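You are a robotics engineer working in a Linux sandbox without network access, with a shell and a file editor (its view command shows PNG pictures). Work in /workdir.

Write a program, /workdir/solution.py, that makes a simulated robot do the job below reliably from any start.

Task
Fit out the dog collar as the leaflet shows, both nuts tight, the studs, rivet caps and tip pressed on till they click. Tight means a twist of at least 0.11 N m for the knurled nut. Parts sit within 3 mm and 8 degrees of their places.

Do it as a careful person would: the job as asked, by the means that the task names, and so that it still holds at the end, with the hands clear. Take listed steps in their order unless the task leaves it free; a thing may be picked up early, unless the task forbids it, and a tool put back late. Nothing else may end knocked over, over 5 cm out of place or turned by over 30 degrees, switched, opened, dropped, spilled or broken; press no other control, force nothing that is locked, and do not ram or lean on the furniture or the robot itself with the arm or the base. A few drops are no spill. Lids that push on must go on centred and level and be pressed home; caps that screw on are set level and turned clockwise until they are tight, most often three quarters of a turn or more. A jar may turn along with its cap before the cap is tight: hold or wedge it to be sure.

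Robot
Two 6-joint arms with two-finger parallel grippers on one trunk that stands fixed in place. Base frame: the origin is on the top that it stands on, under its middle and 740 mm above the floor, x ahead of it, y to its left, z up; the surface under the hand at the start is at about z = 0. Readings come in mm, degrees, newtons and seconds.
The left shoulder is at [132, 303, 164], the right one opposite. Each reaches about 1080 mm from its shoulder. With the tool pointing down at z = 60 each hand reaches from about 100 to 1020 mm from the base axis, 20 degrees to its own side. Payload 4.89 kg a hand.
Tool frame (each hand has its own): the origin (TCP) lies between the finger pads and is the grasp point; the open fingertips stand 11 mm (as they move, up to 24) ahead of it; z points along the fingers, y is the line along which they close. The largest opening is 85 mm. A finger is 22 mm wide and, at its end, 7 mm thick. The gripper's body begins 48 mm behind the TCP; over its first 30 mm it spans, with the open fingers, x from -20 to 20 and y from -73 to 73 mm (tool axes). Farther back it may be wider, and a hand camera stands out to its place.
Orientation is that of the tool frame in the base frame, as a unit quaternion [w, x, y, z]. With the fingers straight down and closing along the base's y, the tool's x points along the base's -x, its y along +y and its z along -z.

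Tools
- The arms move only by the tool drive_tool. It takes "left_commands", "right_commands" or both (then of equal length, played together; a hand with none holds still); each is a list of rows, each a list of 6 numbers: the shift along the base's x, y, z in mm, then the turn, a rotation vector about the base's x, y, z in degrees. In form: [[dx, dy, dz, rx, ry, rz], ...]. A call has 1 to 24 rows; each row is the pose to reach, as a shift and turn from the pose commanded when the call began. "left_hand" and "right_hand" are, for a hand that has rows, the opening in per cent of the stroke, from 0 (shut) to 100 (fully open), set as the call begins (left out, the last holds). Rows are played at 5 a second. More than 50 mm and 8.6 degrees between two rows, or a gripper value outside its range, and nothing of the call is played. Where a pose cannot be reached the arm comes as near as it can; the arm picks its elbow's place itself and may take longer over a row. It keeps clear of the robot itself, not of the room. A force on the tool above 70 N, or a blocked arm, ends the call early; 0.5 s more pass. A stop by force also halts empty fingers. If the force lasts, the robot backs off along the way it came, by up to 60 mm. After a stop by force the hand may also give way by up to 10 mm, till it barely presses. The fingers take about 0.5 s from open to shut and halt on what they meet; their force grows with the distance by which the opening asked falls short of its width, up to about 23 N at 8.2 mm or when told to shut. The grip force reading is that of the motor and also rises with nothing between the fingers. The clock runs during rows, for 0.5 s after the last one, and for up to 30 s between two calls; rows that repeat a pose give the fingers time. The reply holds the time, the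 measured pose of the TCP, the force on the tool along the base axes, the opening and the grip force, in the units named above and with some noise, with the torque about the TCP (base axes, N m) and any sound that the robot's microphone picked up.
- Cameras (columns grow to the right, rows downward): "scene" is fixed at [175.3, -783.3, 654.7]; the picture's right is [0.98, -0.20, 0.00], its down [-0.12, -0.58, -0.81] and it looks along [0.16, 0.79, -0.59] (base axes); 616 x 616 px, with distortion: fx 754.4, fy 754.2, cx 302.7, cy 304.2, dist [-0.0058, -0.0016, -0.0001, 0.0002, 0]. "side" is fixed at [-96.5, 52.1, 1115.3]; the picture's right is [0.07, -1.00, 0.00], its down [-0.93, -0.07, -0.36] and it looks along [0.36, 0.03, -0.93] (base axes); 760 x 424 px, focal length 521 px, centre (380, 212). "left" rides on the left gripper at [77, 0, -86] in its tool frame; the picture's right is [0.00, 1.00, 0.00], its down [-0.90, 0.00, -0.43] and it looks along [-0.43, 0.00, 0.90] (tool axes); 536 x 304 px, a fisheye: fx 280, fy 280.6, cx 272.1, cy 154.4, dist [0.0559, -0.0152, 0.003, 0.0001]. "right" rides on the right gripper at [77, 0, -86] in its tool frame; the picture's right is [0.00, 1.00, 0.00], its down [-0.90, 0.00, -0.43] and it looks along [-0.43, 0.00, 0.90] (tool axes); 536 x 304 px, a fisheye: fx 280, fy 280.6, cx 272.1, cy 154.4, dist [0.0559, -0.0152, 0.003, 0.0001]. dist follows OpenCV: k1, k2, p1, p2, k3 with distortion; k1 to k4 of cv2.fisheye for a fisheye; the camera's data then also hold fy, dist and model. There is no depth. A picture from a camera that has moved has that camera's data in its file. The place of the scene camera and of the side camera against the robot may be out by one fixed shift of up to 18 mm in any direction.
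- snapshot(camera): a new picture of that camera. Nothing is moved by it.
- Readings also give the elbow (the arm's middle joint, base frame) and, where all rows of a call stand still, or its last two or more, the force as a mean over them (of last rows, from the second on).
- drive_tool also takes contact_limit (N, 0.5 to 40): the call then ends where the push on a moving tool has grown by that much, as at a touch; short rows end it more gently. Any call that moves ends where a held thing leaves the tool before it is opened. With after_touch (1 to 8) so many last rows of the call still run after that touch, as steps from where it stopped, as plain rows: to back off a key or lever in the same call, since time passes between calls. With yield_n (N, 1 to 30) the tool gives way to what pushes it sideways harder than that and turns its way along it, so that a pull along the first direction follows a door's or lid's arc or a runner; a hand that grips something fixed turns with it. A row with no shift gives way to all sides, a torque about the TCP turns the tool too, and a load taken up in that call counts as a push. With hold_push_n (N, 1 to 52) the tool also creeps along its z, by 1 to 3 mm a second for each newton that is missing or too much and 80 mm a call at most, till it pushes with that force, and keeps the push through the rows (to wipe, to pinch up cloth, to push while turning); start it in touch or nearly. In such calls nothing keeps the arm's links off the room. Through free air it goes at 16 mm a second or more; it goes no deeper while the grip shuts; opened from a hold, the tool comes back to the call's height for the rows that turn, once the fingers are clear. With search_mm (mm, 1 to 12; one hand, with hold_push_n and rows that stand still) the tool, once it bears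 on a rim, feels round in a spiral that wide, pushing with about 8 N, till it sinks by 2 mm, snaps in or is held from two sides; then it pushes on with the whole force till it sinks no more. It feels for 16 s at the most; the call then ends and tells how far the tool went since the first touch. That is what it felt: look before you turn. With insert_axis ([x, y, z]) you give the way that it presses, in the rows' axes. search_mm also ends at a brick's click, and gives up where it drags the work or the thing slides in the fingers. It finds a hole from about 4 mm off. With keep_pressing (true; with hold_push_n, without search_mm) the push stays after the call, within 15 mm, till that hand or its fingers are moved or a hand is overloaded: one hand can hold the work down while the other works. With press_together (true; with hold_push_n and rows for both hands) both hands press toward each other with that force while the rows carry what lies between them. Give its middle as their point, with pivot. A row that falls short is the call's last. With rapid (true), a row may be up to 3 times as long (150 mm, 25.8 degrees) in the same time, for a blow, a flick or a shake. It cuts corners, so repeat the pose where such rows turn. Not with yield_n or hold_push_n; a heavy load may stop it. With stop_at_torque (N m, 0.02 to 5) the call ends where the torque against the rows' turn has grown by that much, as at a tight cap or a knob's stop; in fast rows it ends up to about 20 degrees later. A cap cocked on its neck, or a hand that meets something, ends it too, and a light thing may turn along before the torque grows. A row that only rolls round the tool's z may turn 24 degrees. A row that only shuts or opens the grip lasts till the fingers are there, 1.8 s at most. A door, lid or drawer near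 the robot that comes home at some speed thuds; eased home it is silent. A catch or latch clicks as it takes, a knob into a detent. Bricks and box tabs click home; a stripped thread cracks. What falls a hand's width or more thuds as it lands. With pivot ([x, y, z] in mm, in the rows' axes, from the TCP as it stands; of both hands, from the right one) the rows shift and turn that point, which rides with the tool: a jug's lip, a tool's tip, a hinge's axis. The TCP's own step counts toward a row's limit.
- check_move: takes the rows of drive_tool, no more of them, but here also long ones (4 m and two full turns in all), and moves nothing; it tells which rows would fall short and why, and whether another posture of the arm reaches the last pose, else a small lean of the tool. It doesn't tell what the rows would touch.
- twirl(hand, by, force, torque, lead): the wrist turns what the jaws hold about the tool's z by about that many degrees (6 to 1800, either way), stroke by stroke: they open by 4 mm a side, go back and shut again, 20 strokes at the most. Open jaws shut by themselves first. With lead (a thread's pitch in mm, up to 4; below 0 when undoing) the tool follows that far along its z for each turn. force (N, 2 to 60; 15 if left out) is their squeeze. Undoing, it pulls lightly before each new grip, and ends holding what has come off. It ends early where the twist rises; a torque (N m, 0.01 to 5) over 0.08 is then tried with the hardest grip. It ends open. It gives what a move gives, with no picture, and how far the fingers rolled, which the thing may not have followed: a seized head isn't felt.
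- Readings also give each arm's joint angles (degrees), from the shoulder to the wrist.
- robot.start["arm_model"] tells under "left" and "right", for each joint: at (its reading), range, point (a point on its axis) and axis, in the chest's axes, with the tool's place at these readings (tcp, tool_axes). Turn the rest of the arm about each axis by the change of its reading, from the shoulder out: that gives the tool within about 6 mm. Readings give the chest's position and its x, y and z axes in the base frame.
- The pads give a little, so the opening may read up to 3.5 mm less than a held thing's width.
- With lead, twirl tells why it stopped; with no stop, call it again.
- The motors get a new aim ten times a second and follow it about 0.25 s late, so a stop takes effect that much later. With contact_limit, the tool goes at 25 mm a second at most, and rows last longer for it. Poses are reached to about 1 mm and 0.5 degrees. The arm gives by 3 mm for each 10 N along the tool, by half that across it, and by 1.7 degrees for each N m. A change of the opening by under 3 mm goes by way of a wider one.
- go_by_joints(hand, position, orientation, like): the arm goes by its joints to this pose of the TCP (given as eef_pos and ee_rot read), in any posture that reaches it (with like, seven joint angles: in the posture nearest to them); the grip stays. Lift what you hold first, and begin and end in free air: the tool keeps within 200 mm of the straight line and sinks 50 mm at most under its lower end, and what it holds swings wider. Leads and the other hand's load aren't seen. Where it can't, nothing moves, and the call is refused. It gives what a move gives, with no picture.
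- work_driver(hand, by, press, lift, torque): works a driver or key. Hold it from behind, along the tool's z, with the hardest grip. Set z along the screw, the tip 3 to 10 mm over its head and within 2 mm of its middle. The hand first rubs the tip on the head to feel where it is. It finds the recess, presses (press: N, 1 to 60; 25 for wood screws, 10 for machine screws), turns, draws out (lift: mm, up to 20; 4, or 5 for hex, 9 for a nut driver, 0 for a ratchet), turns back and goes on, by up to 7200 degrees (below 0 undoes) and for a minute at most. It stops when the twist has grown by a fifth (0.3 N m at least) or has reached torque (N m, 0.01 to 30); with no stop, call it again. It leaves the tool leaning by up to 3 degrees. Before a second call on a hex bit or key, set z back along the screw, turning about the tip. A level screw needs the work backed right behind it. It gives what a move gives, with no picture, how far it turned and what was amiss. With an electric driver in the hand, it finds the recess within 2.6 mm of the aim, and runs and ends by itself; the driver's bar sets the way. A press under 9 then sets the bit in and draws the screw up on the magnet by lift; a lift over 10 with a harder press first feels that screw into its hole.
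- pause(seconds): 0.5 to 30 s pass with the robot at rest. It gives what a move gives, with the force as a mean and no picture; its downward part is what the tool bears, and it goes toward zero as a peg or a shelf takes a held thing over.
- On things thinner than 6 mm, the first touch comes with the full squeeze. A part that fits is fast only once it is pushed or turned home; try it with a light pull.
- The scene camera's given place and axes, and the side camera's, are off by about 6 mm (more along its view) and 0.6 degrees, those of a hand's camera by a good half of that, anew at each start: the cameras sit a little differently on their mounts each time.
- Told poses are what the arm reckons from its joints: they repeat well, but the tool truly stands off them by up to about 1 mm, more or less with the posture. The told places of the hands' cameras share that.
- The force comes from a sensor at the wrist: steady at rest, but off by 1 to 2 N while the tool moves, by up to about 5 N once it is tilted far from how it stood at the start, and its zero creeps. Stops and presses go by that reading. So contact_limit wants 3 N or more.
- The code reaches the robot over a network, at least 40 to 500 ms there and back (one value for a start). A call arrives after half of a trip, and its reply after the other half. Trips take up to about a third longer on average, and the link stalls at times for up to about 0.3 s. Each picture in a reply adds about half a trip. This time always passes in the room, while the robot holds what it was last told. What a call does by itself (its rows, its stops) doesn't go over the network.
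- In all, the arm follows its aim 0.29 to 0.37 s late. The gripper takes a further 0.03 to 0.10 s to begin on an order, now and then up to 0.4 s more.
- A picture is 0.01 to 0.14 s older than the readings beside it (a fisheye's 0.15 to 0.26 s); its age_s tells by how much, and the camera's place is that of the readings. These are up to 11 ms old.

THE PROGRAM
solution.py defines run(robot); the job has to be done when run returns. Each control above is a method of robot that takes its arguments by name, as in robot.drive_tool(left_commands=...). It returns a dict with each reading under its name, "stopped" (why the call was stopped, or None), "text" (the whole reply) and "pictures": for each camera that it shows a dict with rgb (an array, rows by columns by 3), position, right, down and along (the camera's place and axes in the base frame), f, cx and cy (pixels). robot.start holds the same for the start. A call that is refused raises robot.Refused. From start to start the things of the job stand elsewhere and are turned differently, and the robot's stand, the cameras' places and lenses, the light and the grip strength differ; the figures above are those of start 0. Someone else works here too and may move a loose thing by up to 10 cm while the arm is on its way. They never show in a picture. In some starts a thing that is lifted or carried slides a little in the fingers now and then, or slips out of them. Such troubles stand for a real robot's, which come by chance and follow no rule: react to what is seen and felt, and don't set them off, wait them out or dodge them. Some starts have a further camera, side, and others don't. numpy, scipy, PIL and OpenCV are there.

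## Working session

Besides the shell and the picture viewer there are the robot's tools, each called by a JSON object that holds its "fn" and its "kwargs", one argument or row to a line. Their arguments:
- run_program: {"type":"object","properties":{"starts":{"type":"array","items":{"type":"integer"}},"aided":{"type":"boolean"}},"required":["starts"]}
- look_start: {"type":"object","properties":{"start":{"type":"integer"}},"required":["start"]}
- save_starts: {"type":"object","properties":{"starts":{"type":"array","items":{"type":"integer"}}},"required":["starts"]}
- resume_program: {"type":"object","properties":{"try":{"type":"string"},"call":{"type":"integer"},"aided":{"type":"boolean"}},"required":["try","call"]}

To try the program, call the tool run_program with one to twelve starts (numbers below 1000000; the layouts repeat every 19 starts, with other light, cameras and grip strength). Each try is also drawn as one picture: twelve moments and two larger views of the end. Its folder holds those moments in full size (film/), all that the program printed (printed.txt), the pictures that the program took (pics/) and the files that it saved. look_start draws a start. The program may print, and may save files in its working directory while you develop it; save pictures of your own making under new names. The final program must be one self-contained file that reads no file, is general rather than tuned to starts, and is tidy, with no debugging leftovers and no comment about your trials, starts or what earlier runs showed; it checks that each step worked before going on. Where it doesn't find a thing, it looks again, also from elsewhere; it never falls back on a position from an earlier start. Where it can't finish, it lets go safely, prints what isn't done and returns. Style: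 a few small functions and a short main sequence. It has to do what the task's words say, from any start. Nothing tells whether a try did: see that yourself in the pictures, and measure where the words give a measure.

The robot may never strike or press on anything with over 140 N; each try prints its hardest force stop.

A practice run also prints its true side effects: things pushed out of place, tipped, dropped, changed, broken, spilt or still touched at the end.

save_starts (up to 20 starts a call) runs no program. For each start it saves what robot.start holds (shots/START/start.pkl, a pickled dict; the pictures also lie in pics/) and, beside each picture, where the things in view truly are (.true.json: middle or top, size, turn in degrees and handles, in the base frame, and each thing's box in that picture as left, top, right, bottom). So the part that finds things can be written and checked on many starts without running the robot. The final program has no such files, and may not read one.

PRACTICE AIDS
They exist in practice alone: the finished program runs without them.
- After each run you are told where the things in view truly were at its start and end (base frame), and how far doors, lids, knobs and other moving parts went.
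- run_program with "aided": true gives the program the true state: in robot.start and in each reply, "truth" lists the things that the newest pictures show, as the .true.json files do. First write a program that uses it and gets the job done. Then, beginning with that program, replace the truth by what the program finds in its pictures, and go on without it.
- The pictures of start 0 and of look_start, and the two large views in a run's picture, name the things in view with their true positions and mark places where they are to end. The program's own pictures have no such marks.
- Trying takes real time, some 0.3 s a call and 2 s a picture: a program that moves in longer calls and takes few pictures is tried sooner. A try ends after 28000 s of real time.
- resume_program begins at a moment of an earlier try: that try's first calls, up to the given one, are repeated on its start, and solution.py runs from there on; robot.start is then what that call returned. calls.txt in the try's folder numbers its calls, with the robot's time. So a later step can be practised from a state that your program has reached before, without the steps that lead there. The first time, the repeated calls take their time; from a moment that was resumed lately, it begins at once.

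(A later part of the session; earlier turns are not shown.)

{"fn": "run_program", "kwargs": {
  "starts": [104,105,108,111,112,113,114,115,116,117,118,119],
  "aided": true
}}

```text
start 104: the program ran to its end; ended at 927 s after 562 calls; force stops 1, the hardest at 70 N; side effects: none; picture: runs/020_start104/film.png
truly, at the start (base frame, mm): buckle middle [270.0, 286.0, 16.0], turned -89.0 degrees; lead ring middle [271.0, 222.0, 16.0], turned -89.0 degrees; cover tab middle [299.0, 145.0, 16.0], turned -89.0 degrees; name plate middle [243.0, 144.0, 15.0], turned -89.0 degrees; knurled nut middle [155.0, 218.0, 5.0], turned 90.0 degrees; rivet cap middle [343.0, 45.0, 5.0], turned 30.0 degrees; knurled nut middle [473.0, 276.0, 5.0], turned 19.0 degrees; rivet cap middle [349.0, 186.0, 5.0], turned 154.0 degrees; stone stud middle [228.0, 2.0, 7.0], turned -122.0 degrees; cone stud middle [414.0, -324.0, 9.0], turned 119.0 degrees; stone stud middle [197.0, -273.0, 7.0], turned 15.0 degrees; stone stud middle [523.0, 132.0, 7.0], turned -69.0 degrees; cone stud middle [174.0, -70.0, 9.0], turned -113.0 degrees; stone stud middle [527.0, 45.0, 7.0], turned 26.0 degrees; strap tip middle [144.0, -226.0, 5.0], turned 162.0 degrees; pattern card middle [626.0, 184.0, 76.0], turned -89.0 degrees
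truly, at the end (base frame, mm): buckle middle [393.0, 288.0, 20.0], turned -90.0 degrees; lead ring middle [394.0, 179.0, 20.0], turned -91.0 degrees; cover tab middle [394.0, 233.0, 25.0], turned 90.0 degrees; name plate middle [394.0, 21.0, 19.0], turned 90.0 degrees; knurled nut middle [395.0, 211.0, 33.0], turned -156.0 degrees; rivet cap middle [395.0, 52.0, 25.0], turned 119.0 degrees; knurled nut middle [395.0, 255.0, 33.0], turned 134.0 degrees; rivet cap middle [349.0, 186.0, 5.0], turned 154.0 degrees; stone stud middle [228.0, 2.0, 7.0], turned -122.0 degrees; cone stud middle [414.0, -324.0, 9.0], turned 119.0 degrees; stone stud middle [197.0, -273.0, 7.0], turned 15.0 degrees; stone stud middle [523.0, 132.0, 7.0], turned -69.0 degrees; cone stud middle [174.0, -70.0, 9.0], turned -113.0 degrees; stone stud middle [527.0, 45.0, 7.0], turned 26.0 degrees; strap tip middle [144.0, -226.0, 5.0], turned 162.0 degrees; collar strap middle [395.0, 48.0, 22.0], turned -90.0 degrees
buckle the buckle has slid in the fingers
rivet cap no rivet cap could be taken up
rivet cap the arm fell short
rivet cap no rivet cap could be taken up
rivet cap no rivet cap could be taken up
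rivet cap the arm fell short
rivet cap no rivet cap could be taken up
Stopped: no rivet cap could be taken up. Not fitted: rivet cap, teal stud, cone stud, red stud, red stud, cone stud, teal stud, strap tip
real 1128 from 20:44:45

start 105: the program ran to its end; ended at 720 s after 425 calls; force stops 0; side effects: none; picture: runs/020_start105/film.png
truly, at the start (base frame, mm): buckle middle [244.0, 197.0, 16.0], turned -77.0 degrees; lead ring middle [258.0, 135.0, 16.0], turned -77.0 degrees; cover tab middle [303.0, 65.0, 16.0], turned -77.0 degrees; name plate middle [248.0, 53.0, 15.0], turned -77.0 degrees; knurled nut middle [446.0, 282.0, 5.0], turned -27.0 degrees; rivet cap middle [509.0, -55.0, 5.0], turned 30.0 degrees; knurled nut middle [471.0, -62.0, 5.0], turned 64.0 degrees; rivet cap middle [301.0, -197.0, 5.0], turned -62.0 degrees; stone stud middle [333.0, -93.0, 7.0], turned -73.0 degrees; cone stud middle [302.0, -151.0, 9.0], turned -6.0 degrees; stone stud middle [126.0, -162.0, 7.0], turned -140.0 degrees; stone stud middle [142.0, 97.0, 7.0], turned -41.0 degrees; cone stud middle [257.0, -254.0, 9.0], turned 59.0 degrees; stone stud middle [161.0, -96.0, 7.0], turned 159.0 degrees; strap tip middle [274.0, -51.0, 5.0], turned 138.0 degrees; leaflet middle [602.0, -353.0, 133.0], turned -95.0 degrees
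truly, at the end (base frame, mm): buckle middle [394.0, 189.0, 20.0], turned 90.0 degrees; lead ring middle [395.0, 78.0, 20.0], turned -89.0 degrees; cover tab middle [395.0, 133.0, 25.0], turned 89.0 degrees; name plate middle [395.0, -80.0, 19.0], turned 91.0 degrees; knurled nut middle [395.0, 154.0, 33.0], turned 83.0 degrees; rivet cap middle [395.0, -49.0, 25.0], turned 119.0 degrees; knurled nut middle [395.0, 110.0, 33.0], turned 174.0 degrees; rivet cap middle [395.0, -113.0, 25.0], turned 26.0 degrees; stone stud middle [395.0, -206.0, 24.0], turned 17.0 degrees; cone stud middle [395.0, -174.0, 26.0], turned 82.0 degrees; stone stud middle [395.0, -20.0, 24.0], turned -50.0 degrees; stone stud middle [395.0, -142.0, 24.0], turned 50.0 degrees; cone stud middle [395.0, 12.0, 26.0], turned 150.0 degrees; stone stud middle [395.0, 44.0, 24.0], turned -110.0 degrees; strap tip middle [395.0, -305.0, 18.0], turned -90.0 degrees; collar strap middle [395.0, -53.0, 22.0], turned -90.0 degrees
real 1040 from 20:42:35

start 108: the program ran to its end; ended at 1535 s after 1380 calls; force stops 3, the hardest at 92 N; side effects: none; picture: runs/020_start108/film.png
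truly, at the start (base frame, mm): buckle middle [161.0, 285.0, 16.0], turned -95.0 degrees; lead ring middle [155.0, 221.0, 16.0], turned -95.0 degrees; cover tab middle [176.0, 141.0, 16.0], turned -95.0 degrees; name plate middle [120.0, 147.0, 15.0], turned -95.0 degrees; knurled nut middle [353.0, 84.0, 5.0], turned 143.0 degrees; rivet cap middle [392.0, 293.0, 5.0], turned -87.0 degrees; knurled nut middle [382.0, 202.0, 5.0], turned -7.0 degrees; rivet cap middle [227.0, 408.0, 5.0], turned -75.0 degrees; stone stud middle [83.0, -19.0, 7.0], turned 144.0 degrees; cone stud middle [403.0, 36.0, 9.0], turned 9.0 degrees; stone stud middle [183.0, -84.0, 7.0], turned -31.0 degrees; stone stud middle [403.0, 112.0, 7.0], turned -126.0 degrees; cone stud middle [59.0, 147.0, 9.0], turned -114.0 degrees; stone stud middle [166.0, 29.0, 7.0], turned 41.0 degrees; strap tip middle [190.0, -24.0, 5.0], turned -20.0 degrees; pattern card middle [494.0, 620.0, 76.0], turned -90.0 degrees
truly, at the end (base frame, mm): buckle middle [293.0, 290.0, 20.0], turned 90.0 degrees; lead ring middle [294.0, 180.0, 20.0], turned -90.0 degrees; cover tab middle [295.0, 233.0, 25.0], turned 90.0 degrees; name plate middle [295.0, 20.0, 19.0], turned 91.0 degrees; knurled nut middle [295.0, 211.0, 33.0], turned -107.0 degrees; rivet cap middle [295.0, 52.0, 25.0], turned 3.0 degrees; knurled nut middle [295.0, 255.0, 33.0], turned 105.0 degrees; rivet cap middle [139.0, 438.0, 5.0], turned -78.0 degrees; stone stud middle [83.0, -19.0, 7.0], turned 144.0 degrees; cone stud middle [403.0, 36.0, 9.0], turned 9.0 degrees; stone stud middle [183.0, -84.0, 7.0], turned -31.0 degrees; stone stud middle [403.0, 112.0, 7.0], turned -126.0 degrees; cone stud middle [59.0, 147.0, 9.0], turned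 -114.0 degrees; stone stud middle [166.0, 29.0, 7.0], turned 41.0 degrees; strap tip middle [190.0, -24.0, 5.0], turned -20.0 degrees; collar strap middle [295.0, 48.0, 22.0], turned -90.0 degrees
buckle the buckle has slid in the fingers
rivet cap no rivet cap could be taken up
rivet cap the arm fell short
rivet cap no rivet cap could be taken up
rivet cap no rivet cap could be taken up
rivet cap the arm fell short
rivet cap no rivet cap could be taken up
Stopped: no rivet cap could be taken up. Not fitted: rivet cap, teal stud, cone stud, red stud, red stud, cone stud, teal stud, strap tip
real 1737 from 20:42:35

start 111: the program ran to its end; ended at 878 s after 437 calls; force stops 0; side effects: none; picture: runs/020_start111/film.png
truly, at the start (base frame, mm): buckle middle [270.0, 222.0, 16.0], turned -90.0 degrees; lead ring middle [270.0, 158.0, 16.0], turned -90.0 degrees; cover tab middle [298.0, 80.0, 16.0], turned -90.0 degrees; name plate middle [242.0, 80.0, 15.0], turned -90.0 degrees; knurled nut middle [480.0, 6.0, 5.0], turned -31.0 degrees; rivet cap middle [114.0, 66.0, 5.0], turned -3.0 degrees; knurled nut middle [492.0, -124.0, 5.0], turned 74.0 degrees; rivet cap middle [474.0, 80.0, 5.0], turned 35.0 degrees; stone stud middle [480.0, -196.0, 7.0], turned 125.0 degrees; cone stud middle [521.0, 80.0, 9.0], turned 67.0 degrees; stone stud middle [177.0, -106.0, 7.0], turned 161.0 degrees; stone stud middle [237.0, -86.0, 7.0], turned 47.0 degrees; cone stud middle [253.0, -257.0, 9.0], turned 55.0 degrees; stone stud middle [134.0, -127.0, 7.0], turned 136.0 degrees; strap tip middle [322.0, -388.0, 5.0], turned 73.0 degrees; leaflet middle [623.0, -309.0, 133.0], turned -92.0 degrees
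truly, at the end (base frame, mm): buckle middle [396.0, 188.0, 20.0], turned 89.0 degrees; lead ring middle [396.0, 78.0, 20.0], turned -90.0 degrees; cover tab middle [395.0, 133.0, 25.0], turned 90.0 degrees; name plate middle [395.0, -81.0, 19.0], turned 90.0 degrees; knurled nut middle [395.0, 110.0, 33.0], turned 49.0 degrees; rivet cap middle [395.0, -113.0, 25.0], turned 13.0 degrees; knurled nut middle [395.0, 154.0, 33.0], turned 178.0 degrees; rivet cap middle [395.0, -49.0, 25.0], turned 124.0 degrees; stone stud middle [395.0, -206.0, 24.0], turned -145.0 degrees; cone stud middle [395.0, 12.0, 26.0], turned 157.0 degrees; stone stud middle [395.0, -142.0, 24.0], turned -107.0 degrees; stone stud middle [395.0, -20.0, 24.0], turned 137.0 degrees; cone stud middle [395.0, -174.0, 26.0], turned 144.0 degrees; stone stud middle [395.0, 44.0, 24.0], turned -134.0 degrees; strap tip middle [394.0, -305.0, 19.0], turned -90.0 degrees; collar strap middle [395.0, -53.0, 22.0], turned -90.0 degrees
real 1111 from 20:43:36

start 112: the program ran to its end; ended at 683 s after 414 calls; force stops 0; side effects: none; picture: runs/020_start112/film.png
truly, at the start (base frame, mm): buckle middle [275.0, 202.0, 16.0], turned -90.0 degrees; lead ring middle [275.0, 138.0, 16.0], turned -90.0 degrees; cover tab middle [303.0, 60.0, 16.0], turned -90.0 degrees; name plate middle [247.0, 60.0, 15.0], turned -90.0 degrees; knurled nut middle [506.0, 239.0, 5.0], turned 171.0 degrees; rivet cap middle [463.0, 46.0, 5.0], turned 88.0 degrees; knurled nut middle [472.0, 184.0, 5.0], turned -136.0 degrees; rivet cap middle [273.0, -172.0, 5.0], turned -168.0 degrees; stone stud middle [481.0, 112.0, 7.0], turned 105.0 degrees; cone stud middle [152.0, 86.0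, 9.0], turned -153.0 degrees; stone stud middle [297.0, -263.0, 7.0], turned -57.0 degrees; stone stud middle [134.0, -57.0, 7.0], turned -48.0 degrees; cone stud middle [221.0, -206.0, 9.0], turned -42.0 degrees; stone stud middle [307.0, -36.0, 7.0], turned -134.0 degrees; strap tip middle [296.0, -87.0, 5.0], turned -16.0 degrees; letter n type middle [440.0, 410.0, 13.0], turned -94.0 degrees
truly, at the end (base frame, mm): buckle middle [393.0, 190.0, 20.0], turned 90.0 degrees; lead ring middle [393.0, 80.0, 20.0], turned -90.0 degrees; cover tab middle [394.0, 133.0, 25.0], turned 90.0 degrees; name plate middle [395.0, -79.0, 19.0], turned 90.0 degrees; knurled nut middle [395.0, 111.0, 33.0], turned -83.0 degrees; rivet cap middle [395.0, -48.0, 25.0], turned 178.0 degrees; knurled nut middle [395.0, 155.0, 33.0], turned -29.0 degrees; rivet cap middle [395.0, -112.0, 25.0], turned -77.0 degrees; stone stud middle [394.0, -205.0, 24.0], turned -165.0 degrees; cone stud middle [395.0, 13.0, 26.0], turned -64.0 degrees; stone stud middle [395.0, -19.0, 24.0], turned 32.0 degrees; stone stud middle [395.0, -141.0, 24.0], turned 27.0 degrees; cone stud middle [395.0, -173.0, 26.0], turned 48.0 degrees; stone stud middle [395.0, 45.0, 24.0], turned -45.0 degrees; strap tip middle [394.0, -303.0, 19.0], turned -90.0 degrees; collar strap middle [395.0, -52.0, 22.0], turned -90.0 degrees
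real 1008 from 20:42:30

start 113: the program ran to its end; ended at 965 s after 534 calls; force stops 0; side effects: none; picture: runs/020_start113/film.png
truly, at the start (base frame, mm): buckle middle [185.0, 363.0, 16.0], turned -97.0 degrees; lead ring middle [178.0, 299.0, 16.0], turned -97.0 degrees; cover tab middle [197.0, 219.0, 16.0], turned -97.0 degrees; name plate middle [141.0, 225.0, 15.0], turned -97.0 degrees; knurled nut middle [80.0, 234.0, 5.0], turned 26.0 degrees; rivet cap middle [191.0, 58.0, 5.0], turned -169.0 degrees; knurled nut middle [147.0, 132.0, 5.0], turned 22.0 degrees; rivet cap middle [73.0, 135.0, 5.0], turned 49.0 degrees; stone stud middle [414.0, 118.0, 7.0], turned -10.0 degrees; cone stud middle [223.0, -327.0, 9.0], turned -80.0 degrees; stone stud middle [219.0, 10.0, 7.0], turned 155.0 degrees; stone stud middle [257.0, -283.0, 7.0], turned -56.0 degrees; cone stud middle [198.0, -100.0, 9.0], turned 54.0 degrees; stone stud middle [112.0, -183.0, 7.0], turned 101.0 degrees; strap tip middle [164.0, 16.0, 5.0], turned 93.0 degrees; pattern card middle [494.0, 670.0, 76.0], turned -90.0 degrees
truly, at the end (base frame, mm): buckle middle [296.0, 339.0, 20.0], turned 90.0 degrees; lead ring middle [296.0, 228.0, 20.0], turned -90.0 degrees; cover tab middle [295.0, 282.0, 25.0], turned 90.0 degrees; name plate middle [295.0, 68.0, 19.0], turned 90.0 degrees; knurled nut middle [295.0, 304.0, 33.0], turned 117.0 degrees; rivet cap middle [295.0, 37.0, 25.0], turned -65.0 degrees; knurled nut middle [295.0, 260.0, 33.0], turned 125.0 degrees; rivet cap middle [295.0, 101.0, 25.0], turned 139.0 degrees; stone stud middle [295.0, 194.0, 24.0], turned 79.0 degrees; cone stud middle [295.0, -24.0, 26.0], turned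 -6.0 degrees; stone stud middle [295.0, 130.0, 24.0], turned -114.0 degrees; stone stud middle [295.0, 8.0, 24.0], turned 29.0 degrees; cone stud middle [295.0, 162.0, 26.0], turned 148.0 degrees; stone stud middle [295.0, -56.0, 24.0], turned -168.0 degrees; strap tip middle [294.0, -155.0, 19.0], turned -90.0 degrees; collar strap middle [295.0, 97.0, 22.0], turned -90.0 degrees
real 1125 from 20:44:42

start 114: the program ran to its end; ended at 895 s after 450 calls; force stops 0; side effects: none; picture: runs/020_start114/film.png
truly, at the start (base frame, mm): buckle middle [200.0, 323.0, 16.0], turned -85.0 degrees; lead ring middle [206.0, 259.0, 16.0], turned -85.0 degrees; cover tab middle [241.0, 184.0, 16.0], turned -85.0 degrees; name plate middle [186.0, 179.0, 15.0], turned -85.0 degrees; knurled nut middle [276.0, 66.0, 5.0], turned 92.0 degrees; rivet cap middle [260.0, 31.0, 5.0], turned 140.0 degrees; knurled nut middle [432.0, 84.0, 5.0], turned 30.0 degrees; rivet cap middle [53.0, 77.0, 5.0], turned -59.0 degrees; stone stud middle [200.0, -2.0, 7.0], turned 117.0 degrees; cone stud middle [407.0, 168.0, 9.0], turned -3.0 degrees; stone stud middle [221.0, -41.0, 7.0], turned 162.0 degrees; stone stud middle [461.0, 15.0, 7.0], turned 129.0 degrees; cone stud middle [418.0, 0.0, 9.0], turned 152.0 degrees; stone stud middle [161.0, -303.0, 7.0], turned -46.0 degrees; strap tip middle [248.0, -104.0, 5.0], turned -149.0 degrees; letter n type middle [390.0, 510.0, 13.0], turned -94.0 degrees
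truly, at the end (base frame, mm): buckle middle [345.0, 289.0, 20.0], turned 90.0 degrees; lead ring middle [345.0, 178.0, 20.0], turned -90.0 degrees; cover tab middle [345.0, 231.0, 25.0], turned 89.0 degrees; name plate middle [344.0, 19.0, 19.0], turned 90.0 degrees; knurled nut middle [345.0, 210.0, 33.0], turned -156.0 degrees; rivet cap middle [345.0, 51.0, 25.0], turned -129.0 degrees; knurled nut middle [345.0, 254.0, 33.0], turned 144.0 degrees; rivet cap middle [345.0, -13.0, 25.0], turned 91.0 degrees; stone stud middle [345.0, -106.0, 24.0], turned -154.0 degrees; cone stud middle [345.0, 112.0, 26.0], turned 86.0 degrees; stone stud middle [345.0, 80.0, 24.0], turned -108.0 degrees; stone stud middle [345.0, -42.0, 24.0], turned -146.0 degrees; cone stud middle [345.0, -74.0, 26.0], turned -117.0 degrees; stone stud middle [345.0, 144.0, 24.0], turned 14.0 degrees; strap tip middle [345.0, -205.0, 18.0], turned -90.0 degrees; collar strap middle [345.0, 47.0, 22.0], turned -90.0 degrees
real 1065 from 20:44:47

start 115: the program ran to its end; ended at 615 s after 327 calls; force stops 0; side effects: collar stud4 is still touched; picture: runs/020_start115/film.png
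truly, at the start (base frame, mm): buckle middle [178.0, 252.0, 16.0], turned -83.0 degrees; lead ring middle [185.0, 188.0, 16.0], turned -83.0 degrees; cover tab middle [222.0, 114.0, 16.0], turned -83.0 degrees; name plate middle [167.0, 107.0, 15.0], turned -83.0 degrees; knurled nut middle [409.0, 20.0, 5.0], turned -71.0 degrees; rivet cap middle [467.0, 152.0, 5.0], turned 19.0 degrees; knurled nut middle [280.0, 38.0, 5.0], turned -177.0 degrees; rivet cap middle [434.0, 192.0, 5.0], turned 159.0 degrees; stone stud middle [277.0, -6.0, 7.0], turned 71.0 degrees; cone stud middle [183.0, -62.0, 9.0], turned 38.0 degrees; stone stud middle [227.0, -139.0, 7.0], turned -173.0 degrees; stone stud middle [467.0, 19.0, 7.0], turned 36.0 degrees; cone stud middle [152.0, -292.0, 9.0], turned -23.0 degrees; stone stud middle [397.0, -81.0, 7.0], turned 162.0 degrees; strap tip middle [262.0, -320.0, 5.0], turned 1.0 degrees; leaflet middle [533.0, -274.0, 133.0], turned -89.0 degrees
truly, at the end (base frame, mm): buckle middle [345.0, 289.0, 20.0], turned 90.0 degrees; lead ring middle [344.0, 179.0, 20.0], turned -90.0 degrees; cover tab middle [346.0, 234.0, 25.0], turned 90.0 degrees; name plate middle [346.0, 21.0, 19.0], turned 90.0 degrees; knurled nut middle [345.0, 255.0, 33.0], turned 41.0 degrees; rivet cap middle [345.0, 52.0, 25.0], turned 108.0 degrees; knurled nut middle [345.0, 211.0, 33.0], turned -65.0 degrees; rivet cap middle [345.0, -12.0, 25.0], turned -110.0 degrees; stone stud middle [345.0, 145.0, 24.0], turned 163.0 degrees; cone stud middle [183.0, -62.0, 9.0], turned 38.0 degrees; stone stud middle [227.0, -139.0, 7.0], turned -173.0 degrees; stone stud middle [467.0, 19.0, 7.0], turned 36.0 degrees; cone stud middle [151.0, -291.0, 10.0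], turned -23.0 degrees; stone stud middle [397.0, -81.0, 7.0], turned 162.0 degrees; strap tip middle [262.0, -320.0, 5.0], turned 1.0 degrees; tip rest middle [230.0, -225.0, 8.0], turned -90.0 degrees
cone stud the arm fell short
cone stud the arm fell short
cone stud the arm fell short
cone stud the arm fell short
cone stud the arm fell short
cone stud the arm fell short
Stopped: the arm fell short. Not fitted: cone stud, red stud, red stud, cone stud, teal stud, strap tip
real 863 from 20:43:40

start 116: the program ran to its end; ended at 713 s after 460 calls; force stops 0; side effects: none; picture: runs/020_start116/film.png
truly, at the start (base frame, mm): buckle middle [280.0, 205.0, 16.0], turned -105.0 degrees; lead ring middle [263.0, 143.0, 16.0], turned -105.0 degrees; cover tab middle [269.0, 61.0, 16.0], turned -105.0 degrees; name plate middle [215.0, 75.0, 15.0], turned -105.0 degrees; knurled nut middle [516.0, 44.0, 5.0], turned 174.0 degrees; rivet cap middle [495.0, -77.0, 5.0], turned 171.0 degrees; knurled nut middle [311.0, -66.0, 5.0], turned 137.0 degrees; rivet cap middle [317.0, -139.0, 5.0], turned -93.0 degrees; stone stud middle [497.0, -10.0, 7.0], turned 116.0 degrees; cone stud middle [255.0, -124.0, 9.0], turned 169.0 degrees; stone stud middle [296.0, -430.0, 7.0], turned -58.0 degrees; stone stud middle [220.0, -31.0, 7.0], turned 95.0 degrees; cone stud middle [253.0, -55.0, 9.0], turned -44.0 degrees; stone stud middle [171.0, -360.0, 7.0], turned 15.0 degrees; strap tip middle [323.0, -37.0, 5.0], turned -149.0 degrees; leaflet middle [567.0, -381.0, 133.0], turned -89.0 degrees
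truly, at the end (base frame, mm): buckle middle [396.0, 189.0, 20.0], turned 89.0 degrees; lead ring middle [395.0, 79.0, 20.0], turned -91.0 degrees; cover tab middle [395.0, 134.0, 25.0], turned 90.0 degrees; name plate middle [394.0, -80.0, 19.0], turned 90.0 degrees; knurled nut middle [395.0, 111.0, 33.0], turned -74.0 degrees; rivet cap middle [394.0, -48.0, 25.0], turned -100.0 degrees; knurled nut middle [395.0, 155.0, 33.0], turned 178.0 degrees; rivet cap middle [394.0, -112.0, 25.0], turned -4.0 degrees; stone stud middle [394.0, -205.0, 24.0], turned -155.0 degrees; cone stud middle [395.0, 13.0, 26.0], turned -101.0 degrees; stone stud middle [394.0, -141.0, 24.0], turned 32.0 degrees; stone stud middle [395.0, -19.0, 24.0], turned -175.0 degrees; cone stud middle [394.0, -173.0, 26.0], turned 46.0 degrees; stone stud middle [395.0, 45.0, 24.0], turned 90.0 degrees; strap tip middle [394.0, -303.0, 19.0], turned -90.0 degrees; collar strap middle [394.0, -52.0, 22.0], turned -90.0 degrees
real 960 from 20:43:28

start 117: the program ran to its end; ended at 853 s after 495 calls; force stops 0; side effects: none; picture: runs/020_start117/film.png
truly, at the start (base frame, mm): buckle middle [275.0, 302.0, 16.0], turned -90.0 degrees; lead ring middle [275.0, 238.0, 16.0], turned -90.0 degrees; cover tab middle [303.0, 160.0, 16.0], turned -90.0 degrees; name plate middle [247.0, 160.0, 15.0], turned -90.0 degrees; knurled nut middle [472.0, 63.0, 5.0], turned -121.0 degrees; rivet cap middle [112.0, -34.0, 5.0], turned -141.0 degrees; knurled nut middle [310.0, 52.0, 5.0], turned -92.0 degrees; rivet cap middle [169.0, 354.0, 5.0], turned -133.0 degrees; stone stud middle [273.0, -139.0, 7.0], turned 95.0 degrees; cone stud middle [340.0, -336.0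, 9.0], turned 19.0 degrees; stone stud middle [487.0, -2.0, 7.0], turned -14.0 degrees; stone stud middle [449.0, -25.0, 7.0], turned -78.0 degrees; cone stud middle [184.0, 64.0, 9.0], turned -71.0 degrees; stone stud middle [219.0, 74.0, 7.0], turned -28.0 degrees; strap tip middle [174.0, -238.0, 5.0], turned 64.0 degrees; leaflet middle [581.0, -283.0, 133.0], turned -83.0 degrees
truly, at the end (base frame, mm): buckle middle [396.0, 289.0, 20.0], turned 90.0 degrees; lead ring middle [397.0, 179.0, 20.0], turned -90.0 degrees; cover tab middle [396.0, 232.0, 25.0], turned 90.0 degrees; name plate middle [395.0, 20.0, 19.0], turned 91.0 degrees; knurled nut middle [396.0, 254.0, 33.0], turned -7.0 degrees; rivet cap middle [396.0, 51.0, 25.0], turned -97.0 degrees; knurled nut middle [396.0, 210.0, 33.0], turned 23.0 degrees; rivet cap middle [395.0, -13.0, 25.0], turned -58.0 degrees; stone stud middle [396.0, 144.0, 24.0], turned -175.0 degrees; cone stud middle [396.0, 112.0, 26.0], turned 108.0 degrees; stone stud middle [396.0, 80.0, 24.0], turned 74.0 degrees; stone stud middle [395.0, -42.0, 24.0], turned 12.0 degrees; cone stud middle [395.0, -74.0, 26.0], turned 18.0 degrees; stone stud middle [342.0, -138.0, 7.0], turned -24.0 degrees; strap tip middle [174.0, -238.0, 5.0], turned 64.0 degrees; collar strap middle [396.0, 47.0, 22.0], turned -90.0 degrees
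teal stud the part slipped out of the fingers
teal stud the arm fell short
teal stud no teal stud could be taken up
teal stud no teal stud could be taken up
teal stud the arm fell short
teal stud no teal stud could be taken up
Stopped: no teal stud could be taken up. Not fitted: teal stud, strap tip
real 1076 from 20:44:27

start 118: the program ran to its end; ended at 719 s after 453 calls; force stops 0; side effects: none; picture: runs/020_start118/film.png
truly, at the start (base frame, mm): buckle middle [260.0, 152.0, 16.0], turned -89.0 degrees; lead ring middle [261.0, 88.0, 16.0], turned -89.0 degrees; cover tab middle [291.0, 11.0, 16.0], turned -89.0 degrees; name plate middle [235.0, 10.0, 15.0], turned -89.0 degrees; knurled nut middle [440.0, 215.0, 5.0], turned -37.0 degrees; rivet cap middle [464.0, 14.0, 5.0], turned 30.0 degrees; knurled nut middle [482.0, 176.0, 5.0], turned -59.0 degrees; rivet cap middle [231.0, -286.0, 5.0], turned 69.0 degrees; stone stud middle [486.0, -177.0, 7.0], turned -104.0 degrees; cone stud middle [137.0, -148.0, 9.0], turned 71.0 degrees; stone stud middle [195.0, -432.0, 7.0], turned -45.0 degrees; stone stud middle [232.0, -216.0, 7.0], turned 66.0 degrees; cone stud middle [140.0, -202.0, 9.0], turned 3.0 degrees; stone stud middle [226.0, -173.0, 7.0], turned -115.0 degrees; strap tip middle [279.0, -134.0, 5.0], turned 96.0 degrees; pattern card middle [594.0, 420.0, 76.0], turned -90.0 degrees
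truly, at the end (base frame, mm): buckle middle [397.0, 88.0, 20.0], turned 89.0 degrees; lead ring middle [397.0, -22.0, 20.0], turned -90.0 degrees; cover tab middle [395.0, 32.0, 25.0], turned 90.0 degrees; name plate middle [395.0, -181.0, 19.0], turned 90.0 degrees; knurled nut middle [395.0, 10.0, 33.0], turned 73.0 degrees; rivet cap middle [395.0, -149.0, 25.0], turned 120.0 degrees; knurled nut middle [395.0, 54.0, 33.0], turned 59.0 degrees; rivet cap middle [395.0, -213.0, 25.0], turned 158.0 degrees; stone stud middle [395.0, -56.0, 24.0], turned -14.0 degrees; cone stud middle [395.0, -88.0, 26.0], turned 161.0 degrees; stone stud middle [395.0, -120.0, 24.0], turned 45.0 degrees; stone stud middle [395.0, -242.0, 24.0], turned 157.0 degrees; cone stud middle [395.0, -274.0, 26.0], turned 94.0 degrees; stone stud middle [395.0, -306.0, 24.0], turned -25.0 degrees; strap tip middle [395.0, -405.0, 19.0], turned -90.0 degrees; parts rest middle [262.0, 70.0, 7.0], turned -89.0 degrees
real 980 from 20:43:45

start 119: the program ran to its end; ended at 1415 s after 772 calls; force stops 0; side effects: none; picture: runs/020_start119/film.png
truly, at the start (base frame, mm): buckle middle [187.0, 289.0, 16.0], turned -90.0 degrees; lead ring middle [187.0, 225.0, 16.0], turned -90.0 degrees; cover tab middle [215.0, 147.0, 16.0], turned -90.0 degrees; name plate middle [159.0, 147.0, 15.0], turned -90.0 degrees; knurled nut middle [105.0, 259.0, 5.0], turned -9.0 degrees; rivet cap middle [214.0, -50.0, 5.0], turned -87.0 degrees; knurled nut middle [164.0, -65.0, 5.0], turned -146.0 degrees; rivet cap middle [26.0, -94.0, 5.0], turned -34.0 degrees; stone stud middle [99.0, 221.0, 7.0], turned 52.0 degrees; cone stud middle [35.0, 99.0, 9.0], turned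 36.0 degrees; stone stud middle [385.0, 131.0, 7.0], turned -50.0 degrees; stone stud middle [108.0, 34.0, 7.0], turned 95.0 degrees; cone stud middle [361.0, 26.0, 9.0], turned -122.0 degrees; stone stud middle [59.0, 279.0, 7.0], turned -106.0 degrees; strap tip middle [76.0, -66.0, 5.0], turned -143.0 degrees; pattern card middle [494.0, 620.0, 76.0], turned -90.0 degrees
truly, at the end (base frame, mm): buckle middle [296.0, 287.0, 20.0], turned 90.0 degrees; lead ring middle [297.0, 178.0, 20.0], turned -90.0 degrees; cover tab middle [296.0, 232.0, 25.0], turned 90.0 degrees; name plate middle [296.0, 20.0, 19.0], turned 90.0 degrees; knurled nut middle [296.0, 210.0, 33.0], turned 103.0 degrees; rivet cap middle [295.0, -13.0, 25.0], turned 3.0 degrees; knurled nut middle [296.0, 254.0, 33.0], turned -32.0 degrees; rivet cap middle [296.0, 51.0, 25.0], turned 56.0 degrees; stone stud middle [296.0, 144.0, 24.0], turned 142.0 degrees; cone stud middle [296.0, 112.0, 26.0], turned 126.0 degrees; stone stud middle [296.0, 80.0, 24.0], turned 40.0 degrees; stone stud middle [295.0, -42.0, 24.0], turned -130.0 degrees; cone stud middle [295.0, -74.0, 26.0], turned -32.0 degrees; stone stud middle [295.0, -106.0, 24.0], turned -76.0 degrees; strap tip middle [167.0, -12.0, 5.0], turned 180.0 degrees; collar strap middle [295.0, 47.0, 22.0], turned -90.0 degrees
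strap tip no strap tip could be taken up
strap tip the arm fell short
strap tip no strap tip could be taken up
strap tip no strap tip could be taken up
strap tip the arm fell short
strap tip no strap tip could be taken up
Stopped: no strap tip could be taken up. Not fitted: strap tip
real 1729 from 20:42:26
```

```bash
cd /workdir && f=runs/020_start104/log.txt; grep -E "^LEAD rivet|^CALIB" $f | cut -c1-120; grep -B3 -A1 "stopped in row.*force\|above 70" $f | grep -v "grown" | cut -c1-230 | head -20; echo; awk '/===== rivet cap 62/{p=1} p' $f | grep -v "picture" | cut -c1-210 | head -40
```

```text
CALIB [394.5, 50.26, 0.0, -90.0, 0.0] 0.73 [2.04, -1.63, -1.67, -0.09, 0.6, 0.29]
LEAD rivet cap 0.42 [342.36, 45.48, 0.0, 0.0, 0.0] TRUE rivet cap [343.0, 45.0, 5.0] yaw 30.0 tilt 0 [0.0, 10.0]
===== buckle -239
ROOM 46.0 46.0
  #48 110.1 20 r [175.9, 163.2, 40.3] 0 F [0.5, -0.1, -0.3] Mz 0.01 w 44.0 28.7 
  #49 113.7 16 r [176.0, 164.4, 22.3] 0 F [0.3, -0.1, 0.2] Mz 0.02 w 44.0 28.6 stopped in row 15 (right hand): the force on the tool changed by as much as was asked; the commanded pose now lies on the row's li
  #50 114.8 1 r [176.0, 164.4, 22.2] 0 F [0.7, -0.1, -0.2] Mz 0.01 w 52.9 0.0 
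--
HELD buckle fit 0.6 [0.64, 0.31, 0.0] 1.04 [0.6, 0.48, 0.49, 0.48] [394.05, 289.71, 41.43, -90.0, 0.0] TRUE buckle [395.0, 289.0, 44.0] yaw -90.0 tilt 0 [42.0, 47.0]
STRAP 0.7 [0.83, -0.27, -0.25, 0.2, -0.01]
  #64 135.5 6 r [394.4, 289.0, 51.1] 90 F [0.3, 0.2, -0.5] Mz 0.02 w 44.0 28.5 
  #65 138.8 12 r [394.6, 289.4, 39.2] 90 F [0.7, 0.0, 0.2] Mz 0.01 w 44.0 28.6 stopped in row 12 (right hand): the force on the tool changed by as much as was asked; the commanded pose now lies on the row's li
LOWERED 4 [-0.03, -0.2, 0.1, -0.16, 0.16] False
--
HELD cover tab fit 0.82 [0.39, 0.06, 0.0] 0.21 [0.82, 0.69, 0.62, 0.4] [393.98, 233.35, 41.95, -90.0, 0.0] TRUE cover tab [395.0, 232.0, 45.0] yaw 89.0 tilt 2 [42.0, 48.0]
STRAP 0.56 [0.09, -0.1, -0.08, 0.02, 0.03]
  #106 206.5 5 r [394.9, 232.8, 56.4] 90 F [0.8, -0.3, -0.3] Mz 0.02 w 30.8 28.5 
  #107 209.6 12 r [394.5, 233.4, 45.3] 90 F [0.5, 0.3, 0.0] Mz 0.02 w 30.8 28.3 stopped in row 12 (right hand): the force on the tool changed by as much as was asked; the commanded pose now lies on the row's li
LOWERED 4 [-0.01, 0.31, 1.18, -0.16, 0.24] False
--
HELD knurled nut fit 0.69 [-0.21, 0.08, 0.0] 0.0 [0.69, 0.31, 0.23, 0.32] [393.46, 211.66, 41.44, 135.0, 0.0] TRUE knurled nut [395.0, 211.0, 47.0] yaw -136.0 tilt 0 [42.0, 52.0]
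STRAP 0.69 [-0.26, -0.27, -0.47, -0.07, -0.01]

===== rivet cap 62
  #288 545.0 14 r [389.9, 99.8, 250.4] 0 F [0.8, -0.5, -1.3] Mz -0.02 w 85.2 0.0 
AGAIN ['0.43 [ 604. -195.    5.]', '0.29 [ 557. -142.    5.]', '0.26 [ 565. -218.    5.]', '0.22 [ 519. -405.    5.]', '0.43 [ 597. -194.   13.]', '0.27 [ 551. -142.   13.]', '0.26 [ 559. -216.   13.]', '0.21 [
  #290 549.0 11 r [390.6, -150.0, 249.7] 0 F [0.9, -0.7, -0.6] Mz -0.01 w 85.2 0.0 
AGAIN ['0.22 [ 519. -405.    5.]', '0.21 [ 515. -399.   13.]', '0.26 [288. 591.   0.]', '0.33 [349. 186.   0.]', '0.18 [356. 566.   0.]', '0.21 [342.  49.   5.]', '0.21 [341.  59.  13.]', '0.41 [ 607. -196.    
  #292 552.7 9 r [319.7, 100.4, 250.3] 7 F [-0.2, -0.3, -1.8] Mz -0.02 w 85.2 0.1 
AGAIN ['0.22 [ 519. -405.    5.]', '0.21 [ 515. -399.   13.]', '0.26 [288. 591.   0.]', '0.33 [349. 186.   0.]', '0.18 [356. 566.   0.]', '0.21 [342.  49.   5.]', '0.21 [341.  59.  13.]', '0.41 [ 607. -196.    
  #294 556.3 9 r [389.8, 329.7, 250.2] 0 F [0.8, -0.5, -0.9] Mz -0.01 w 85.2 0.1 
AGAIN ['0.22 [ 519. -405.    5.]', '0.21 [ 515. -399.   13.]', '0.18 [356. 566.   0.]', '0.21 [342.  49.   5.]', '0.21 [341.  59.  13.]', '0.41 [ 607. -196.    5.]', '0.26 [ 566. -218.    5.]', '0.26 [ 557. -14
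  #296 560.7 13 r [319.7, -109.8, 249.5] 4 F [-0.7, -0.3, -2.2] Mz -0.02 w 85.2 0.0 
AGAIN ['0.22 [ 519. -405.    5.]', '0.21 [ 515. -399.   13.]', '0.18 [356. 566.   0.]', '0.21 [342.  49.   5.]', '0.21 [341.  59.  13.]', '0.41 [ 607. -196.    5.]', '0.26 [ 566. -218.    5.]', '0.26 [ 557. -14
  #298 564.6 11 r [320.4, 300.0, 249.5] 8 F [-0.3, -0.8, -2.4] Mz -0.06 w 85.2 0.0 
AGAIN ['0.22 [ 519. -405.    5.]', '0.21 [ 515. -399.   13.]', '0.18 [356. 566.   0.]', '0.21 [342.  49.   5.]', '0.21 [341.  59.  13.]', '0.41 [ 607. -196.    5.]', '0.26 [ 566. -218.    5.]', '0.26 [ 557. -14
  #300 569.2 15 r [329.7, -310.4, 250.0] -2 F [-0.2, -0.7, -2.1] Mz -0.06 w 85.2 0.0 
AGAIN ['0.22 [ 519. -405.    5.]', '0.21 [ 515. -399.   13.]', '0.18 [356. 566.   0.]', '0.21 [342.  49.   5.]', '0.21 [341.  59.  13.]', '0.41 [ 607. -196.    5.]', '0.26 [ 566. -218.    5.]', '0.26 [ 557. -14
  #302 572.3 7 r [390.7, -400.3, 250.2] -1 F [0.4, -0.1, -0.8] Mz -0.01 w 85.2 0.0 
AGAIN ['0.22 [ 519. -405.    5.]', '0.21 [ 515. -399.   13.]', '0.18 [356. 566.   0.]', '0.21 [342.  49.   5.]', '0.21 [341.  59.  13.]', '0.41 [ 607. -196.    5.]', '0.26 [ 566. -218.    5.]', '0.26 [ 557. -14
  #304 575.8 9 r [330.2, -520.3, 250.3] -8 F [-0.2, -0.3, -2.4] Mz -0.03 w 85.2 0.2 
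AGAIN ['0.22 [ 519. -405.    5.]', '0.21 [ 515. -399.   13.]', '0.18 [356. 566.   0.]', '0.21 [342.  49.   5.]', '0.21 [341.  59.  13.]', '0.41 [ 607. -196.    5.]', '0.26 [ 566. -218.    5.]', '0.26 [ 557. -14
  #306 578.0 1 r [330.2, -520.2, 250.2] -9 F [-0.4, -0.2, -2.2] Mz -0.01 w 21.2 0.1 
PLAN [599.56, -194.48, 39.2, 0.0, 0.0] 12 0 cost 0.0
  #308 581.9 15 r [598.2, -195.1, 136.0] -1 F [-8.1, -3.5, 4.8] Mz -0.15 w 21.6 1.8 
PICK FAILED no rivet cap is there [599.56, -194.48, 13.0, 0.0, 0.0]
  #310 583.1 1 r [598.3, -195.1, 136.0] -1 F [-7.6, -3.7, 4.4] Mz -0.16 w 21.6 1.3 
PLAN [606.87, -195.65, 31.2, 0.0, 0.0] 12 0 cost 0.0
  #312 585.1 2 r [603.0, -197.9, 135.1] -2 F [-28.2, -12.9, 28.7] Mz -0.43 w 22.8 9.1 
PICK FAILED the arm fell short [606.87, -195.65, 5.0, 0.0, 0.0]
  #313 586.1 1 r [603.2, -198.1, 135.2] -2 F [-28.5, -12.9, 29.9] Mz -0.52 w 22.4 8.1 
PLAN [505.33, -488.95, 31.2, 0.0, 0.0] 12 0 cost 0.0
  #315 587.2 18 r [589.8, -194.8, 124.9] -1 F [1.1, -0.7, -0.9] Mz -0.01 w 19.6 0.1 stopped in row 3 (right hand): the held thing left the tool; the commanded pose is now the measured one
PICK FAILED the part slipped out of the fingers [505.33, -488.95, 5.0, 0.0, 0.0]
  #316 588.9 1 r [591.5, -194.6, 125.2] -1 F [1.4, -0.6, -0.8] Mz -0.01 w 20.7 0.1 
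PLAN [348.9, 185.48, 26.2, 0.0, 0.0] 12 0 cost 0.0
  #318 593.2 17 r [348.9, 185.1, 121.2] 0 F [0.7, -0.9, -0.5] Mz 0.0 w 20.7 0.0 
LOCATE rivet cap 0.47 0.56 [347.93, 186.2, 0.0, 0.0, 0.0] TRUE rivet cap [349.0, 186.0, 5.0] yaw 154.0 tilt 0 [0.0, 10.0]
PLAN [358.89, 186.2, 25.79, 0.0, 45.0] 12 45 cost 45.0
  #321 596.0 9 r [425.9, 186.2, 92.9] 9 F [-0.7, -0.7, -2.0] Mz -0.05 w 20.7 0.0 
  #322 597.8 5 r [378.7, 186.5, 45.4] 10 F [0.0, -1.0, -2.0] Mz -0.08 w 20.7 0.1 
PICK FAILED no rivet cap is there [348.9, 185.48, 0.0, 0.0, 0.0]
  #324 599.0 1 r [378.7, 186.4, 45.5] 10 F [0.0, -0.6, -2.4] Mz -0.05 w 20.7 0.2 
```

```bash
cd /workdir && echo 108; f=runs/020_start108/log.txt; awk '/===== rivet cap 62/{p=1} p' $f | grep -vE "picture|^  #|AGAIN" | cut -c1-150 | head -24; grep -h "AGAIN" $f | grep -o "'[0-9.]* \[1[34][0-9]. 4[34][0-9].*\.\]'" | cut -c1-24 | head -5; echo 115;  f=runs/020_start115/log.txt; awk '/===== cone stud -63/{p=1} p' $f | grep -vE "picture|AGAIN" | cut -c1-260 | head -16; grep -h -B1 "^MISHAP the arm fell short" runs/020_start1{04,08,17,19}/log.txt | grep "^  #" | cut -c1-330 | head -3
```

```text
108
===== rivet cap 62
PLAN [228.5, 406.94, 26.2, -30.0, 0.0] 12 0 cost 0.6
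LOCATE rivet cap 0.75 0.58 [226.55, 408.53, 0.0, 0.0, 0.0] TRUE rivet cap [227.0, 408.0, 5.0] yaw -75.0 tilt 0 [0.0, 10.0]
PLAN [226.55, 408.53, 26.2, -30.0, 0.0] 12 0 cost 0.6
PICK FAILED no rivet cap is there [228.5, 406.94, 0.0, 0.0, 0.0]
PICK FAILED the rivet cap is out of reach [138.24, 438.9, 0.0, 0.0, 0.0]
PLAN [503.62, -127.1, 39.2, 0.0, 0.0] 12 0 cost 0.0
PICK FAILED no rivet cap is there [503.62, -127.1, 13.0, 0.0, 0.0]
PLAN [508.55, -126.56, 31.2, 0.0, 0.0] 12 0 cost 0.0
PICK FAILED the arm fell short [508.55, -126.56, 5.0, 0.0, 0.0]
PLAN [504.57, -186.24, 39.2, 0.0, 0.0] 12 0 cost 0.0
PICK FAILED the part slipped out of the fingers [504.57, -186.24, 13.0, 0.0, 0.0]
PLAN [509.5, -192.2, 31.2, 0.0, 0.0] 12 0 cost 0.0
PICK FAILED no rivet cap is there [509.5, -192.2, 5.0, 0.0, 0.0]
PLAN [446.33, -433.91, 31.2, 0.0, 0.0] 12 0 cost 0.0
PICK FAILED the part slipped out of the fingers [446.33, -433.91, 5.0, 0.0, 0.0]
PLAN [444.06, -433.02, 39.2, 0.0, 0.0] 12 0 cost 0.0
PICK FAILED no rivet cap is there [444.06, -433.02, 13.0, 0.0, 0.0]
PLAN [189.54, -23.25, 31.2, 0.0, 0.0] 12 0 cost 0.0
PICK FAILED no rivet cap is there [189.54, -23.25, 5.0, 0.0, 0.0]
PLAN [192.5, -25.19, 39.2, 0.0, 0.0] 12 0 cost 0.0
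PICK FAILED no rivet cap is there [192.5, -25.19, 13.0, 0.0, 0.0]
MISHAP no rivet cap could be taken up
===== rivet cap 62
'0.48 [138. 439.   0.]',
'0.48 [138. 439.   0.]',
'0.48 [138. 439.   0.]',
'0.48 [138. 439.   0.]',
'0.48 [138. 439.   0.]',
115
===== cone stud -63
  #298 589.1 1 r [345.1, 144.9, 89.0] 91 F [-0.3, 0.9, -0.6] Mz -0.01 w 23.7 0.2 
PLAN [155.84, -288.16, 27.47, 30.0, 25.0] 14 25 cost 25.6
  #306 595.1 15 r [190.9, -268.3, 113.6] 29 F [-0.2, 0.3, 1.0] Mz -0.01 w 23.7 0.0 
LOCATE cone stud 0.45 0.68 [152.26, -290.32, 0.0, 0.0, 0.0] TRUE cone stud [152.0, -292.0, 9.0] yaw -23.0 tilt 0 [0.0, 18.0]
PLAN [155.45, -288.48, 27.47, 30.0, 25.0] 14 25 cost 25.6
  #314 598.6 2 r [191.1, -268.2, 113.7] 29 F [-0.5, -0.1, 0.7] Mz -0.01 w 23.7 0.1 
  #315 600.5 5 r [165.6, -282.6, 53.0] 29 F [-0.1, 0.0, 1.2] Mz -0.02 w 23.7 0.1 
LOCATE cone stud 0.38 0.7 [152.51, -290.2, 0.0, 0.0, 0.0] TRUE cone stud [152.0, -292.0, 9.0] yaw -23.0 tilt 0 [0.0, 18.0]
  #317 603.5 8 r [155.4, -288.0, 27.4] 29 F [-0.6, -0.8, 0.3] Mz -0.06 w 23.7 0.0 
  #318 604.9 1 r [155.3, -288.0, 27.3] 29 F [-0.9, -1.1, 0.8] Mz -0.06 w 14.1 34.4 
  #319 606.0 4 r [155.3, -288.1, 28.3] 29 F [-0.3, -0.7, 1.0] Mz -0.05 w 14.1 34.4 right hand out of reach, approached as far as the arm can: row 1 (row 1: the arm would meet the robot's body; short by 4.0 mm and 
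  #320 607.1 18 r [155.3, -288.1, 28.3] 29 F [-0.4, -0.8, 1.0] Mz -0.05 w 14.1 34.7 right hand out of reach, approached as far as the arm can: row 1 (row 1: the arm would meet the robot's body; short by 44.0 mm and
MISHAP the arm fell short
===== cone stud -63
ROOM 32.78 31.0
  #360 652.2 9 r [332.9, 381.2, 249.7] 0 F [1.0, -0.9, -1.4] Mz -0.02 w 85.2 0.1 right hand out of reach, approached as far as the arm can: row 6 (row 6: joint 3 at its end (1 is at the shoulder); short by 19.0 
  #499 841.4 9 r [333.3, 382.1, 249.8] 0 F [0.4, -0.7, -0.7] Mz -0.01 w 85.2 0.0 right hand out of reach, approached as far as the arm can: row 6 (row 6: joint 3 at its end (1 is at the shoulder); short by 18.0 
  #520 850.0 19 r [253.7, 358.4, 249.7] 8 F [-0.2, -0.5, -2.1] Mz -0.05 w 84.7 0.0 right hand out of reach, approached as far as the arm can: row 16 (row 16: joint 3 at its end (1 is at the shoulder); short by 12.
```

```bash
cd /workdir && echo 117; f=runs/020_start117/log.txt; awk '/^DROPPED/{p=1} p' $f | grep -vE "picture|^  #" | cut -c1-150 | head -12; echo 119;  f=runs/020_start119/log.txt; grep "^LEAD strap" $f;  awk '/===== strap tip/{p=1} p' $f | grep -vE "^  #.* r \[" | cut -c1-170 | head -30
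```

```text
117
DROPPED [385.3, -105.2, 71.7, 89.59, 0.08] [([396.0, 144.0, 24.0], 0), ([396.0, 112.0, 26.0], 0), ([396.0, 80.0, 24.0], 0), ([395.0, -42.0, 24.0], 0),
===== teal stud 155
AGAIN []
AGAIN []
AGAIN []
AGAIN []
AGAIN []
AGAIN []
MISHAP the arm fell short
===== teal stud 155
AGAIN []
AGAIN []
119
LEAD strap tip 0.81 [81.1, -63.94, 4.0, 215.71, 11.0] TRUE strap tip [76.0, -66.0, 5.0] yaw -143.0 tilt 11 [-4.0, 14.0]
===== strap tip 250
PLAN [82.43, -62.98, 26.48, 35.71, 4.0] 38 15 cost 15.71
  #438 picture 71
LOCATE strap tip 0.94 0.96 [79.47, -63.58, 4.0, 217.48, 11.0] TRUE strap tip [76.0, -66.0, 5.0] yaw -143.0 tilt 11 [-4.0, 14.0]
PLAN [80.78, -62.58, 26.48, 37.48, 4.0] 38 15 cost 15.75
  #443 picture 72
LOCATE strap tip 0.89 0.76 [80.2, -63.45, 4.0, 217.3, 11.0] TRUE strap tip [76.0, -66.0, 5.0] yaw -143.0 tilt 11 [-4.0, 14.0]
ROOM 44.39 43.0
PLAN [163.64, -12.0, 26.48, 0.0, 4.0] 38 15 cost 15.0
  #453 picture 73
LOCATE strap tip 0.42 0.99 [161.79, -12.5, 4.0, 179.97, 11.0] TRUE strap tip [158.0, -12.0, 5.0] yaw 180.0 tilt 11 [-4.0, 14.0]
PLAN [163.44, -12.5, 26.48, -0.03, 4.0] 38 15 cost 15.0
  #457 picture 74
LOCATE strap tip 0.72 0.81 [162.4, -12.18, 4.0, 179.55, 11.0] TRUE strap tip [158.0, -12.0, 5.0] yaw 180.0 tilt 11 [-4.0, 14.0]
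ROOM 44.0 43.0
PLAN [165.64, -12.0, 26.48, 0.0, 4.0] 38 15 cost 15.0
  #467 picture 75
LOCATE strap tip 0.43 0.99 [163.16, -11.7, 4.0, 179.74, 11.0] TRUE strap tip [159.0, -12.0, 5.0] yaw 180.0 tilt 11 [-4.0, 14.0]
PLAN [164.8, -11.7, 26.48, -0.26, 4.0] 38 15 cost 15.01
  #471 picture 76
LOCATE strap tip 0.72 0.84 [163.87, -11.51, 4.0, 180.14, 11.0] TRUE strap tip [159.0, -12.0, 5.0] yaw 180.0 tilt 11 [-4.0, 14.0]
ROOM 44.0 43.0
PLAN [167.64, -12.0, 26.48, 0.0, 4.0] 38 15 cost 15.0
  #481 picture 77
LOCATE strap tip 0.45 0.99 [165.84, -12.04, 4.0, 179.91, 11.0] TRUE strap tip [161.0, -12.0, 5.0] yaw 180.0 tilt 11 [-4.0, 14.0]
PLAN [167.48, -12.04, 26.48, -0.09, 4.0] 38 15 cost 15.0
  #485 picture 78
LOCATE strap tip 0.73 0.76 [166.03, -11.85, 4.0, 180.03, 11.0] TRUE strap tip [161.0, -12.0, 5.0] yaw 180.0 tilt 11 [-4.0, 14.0]
ROOM 44.0 43.0
PLAN [169.64, -12.0, 26.48, 0.0, 4.0] 38 15 cost 15.0
```

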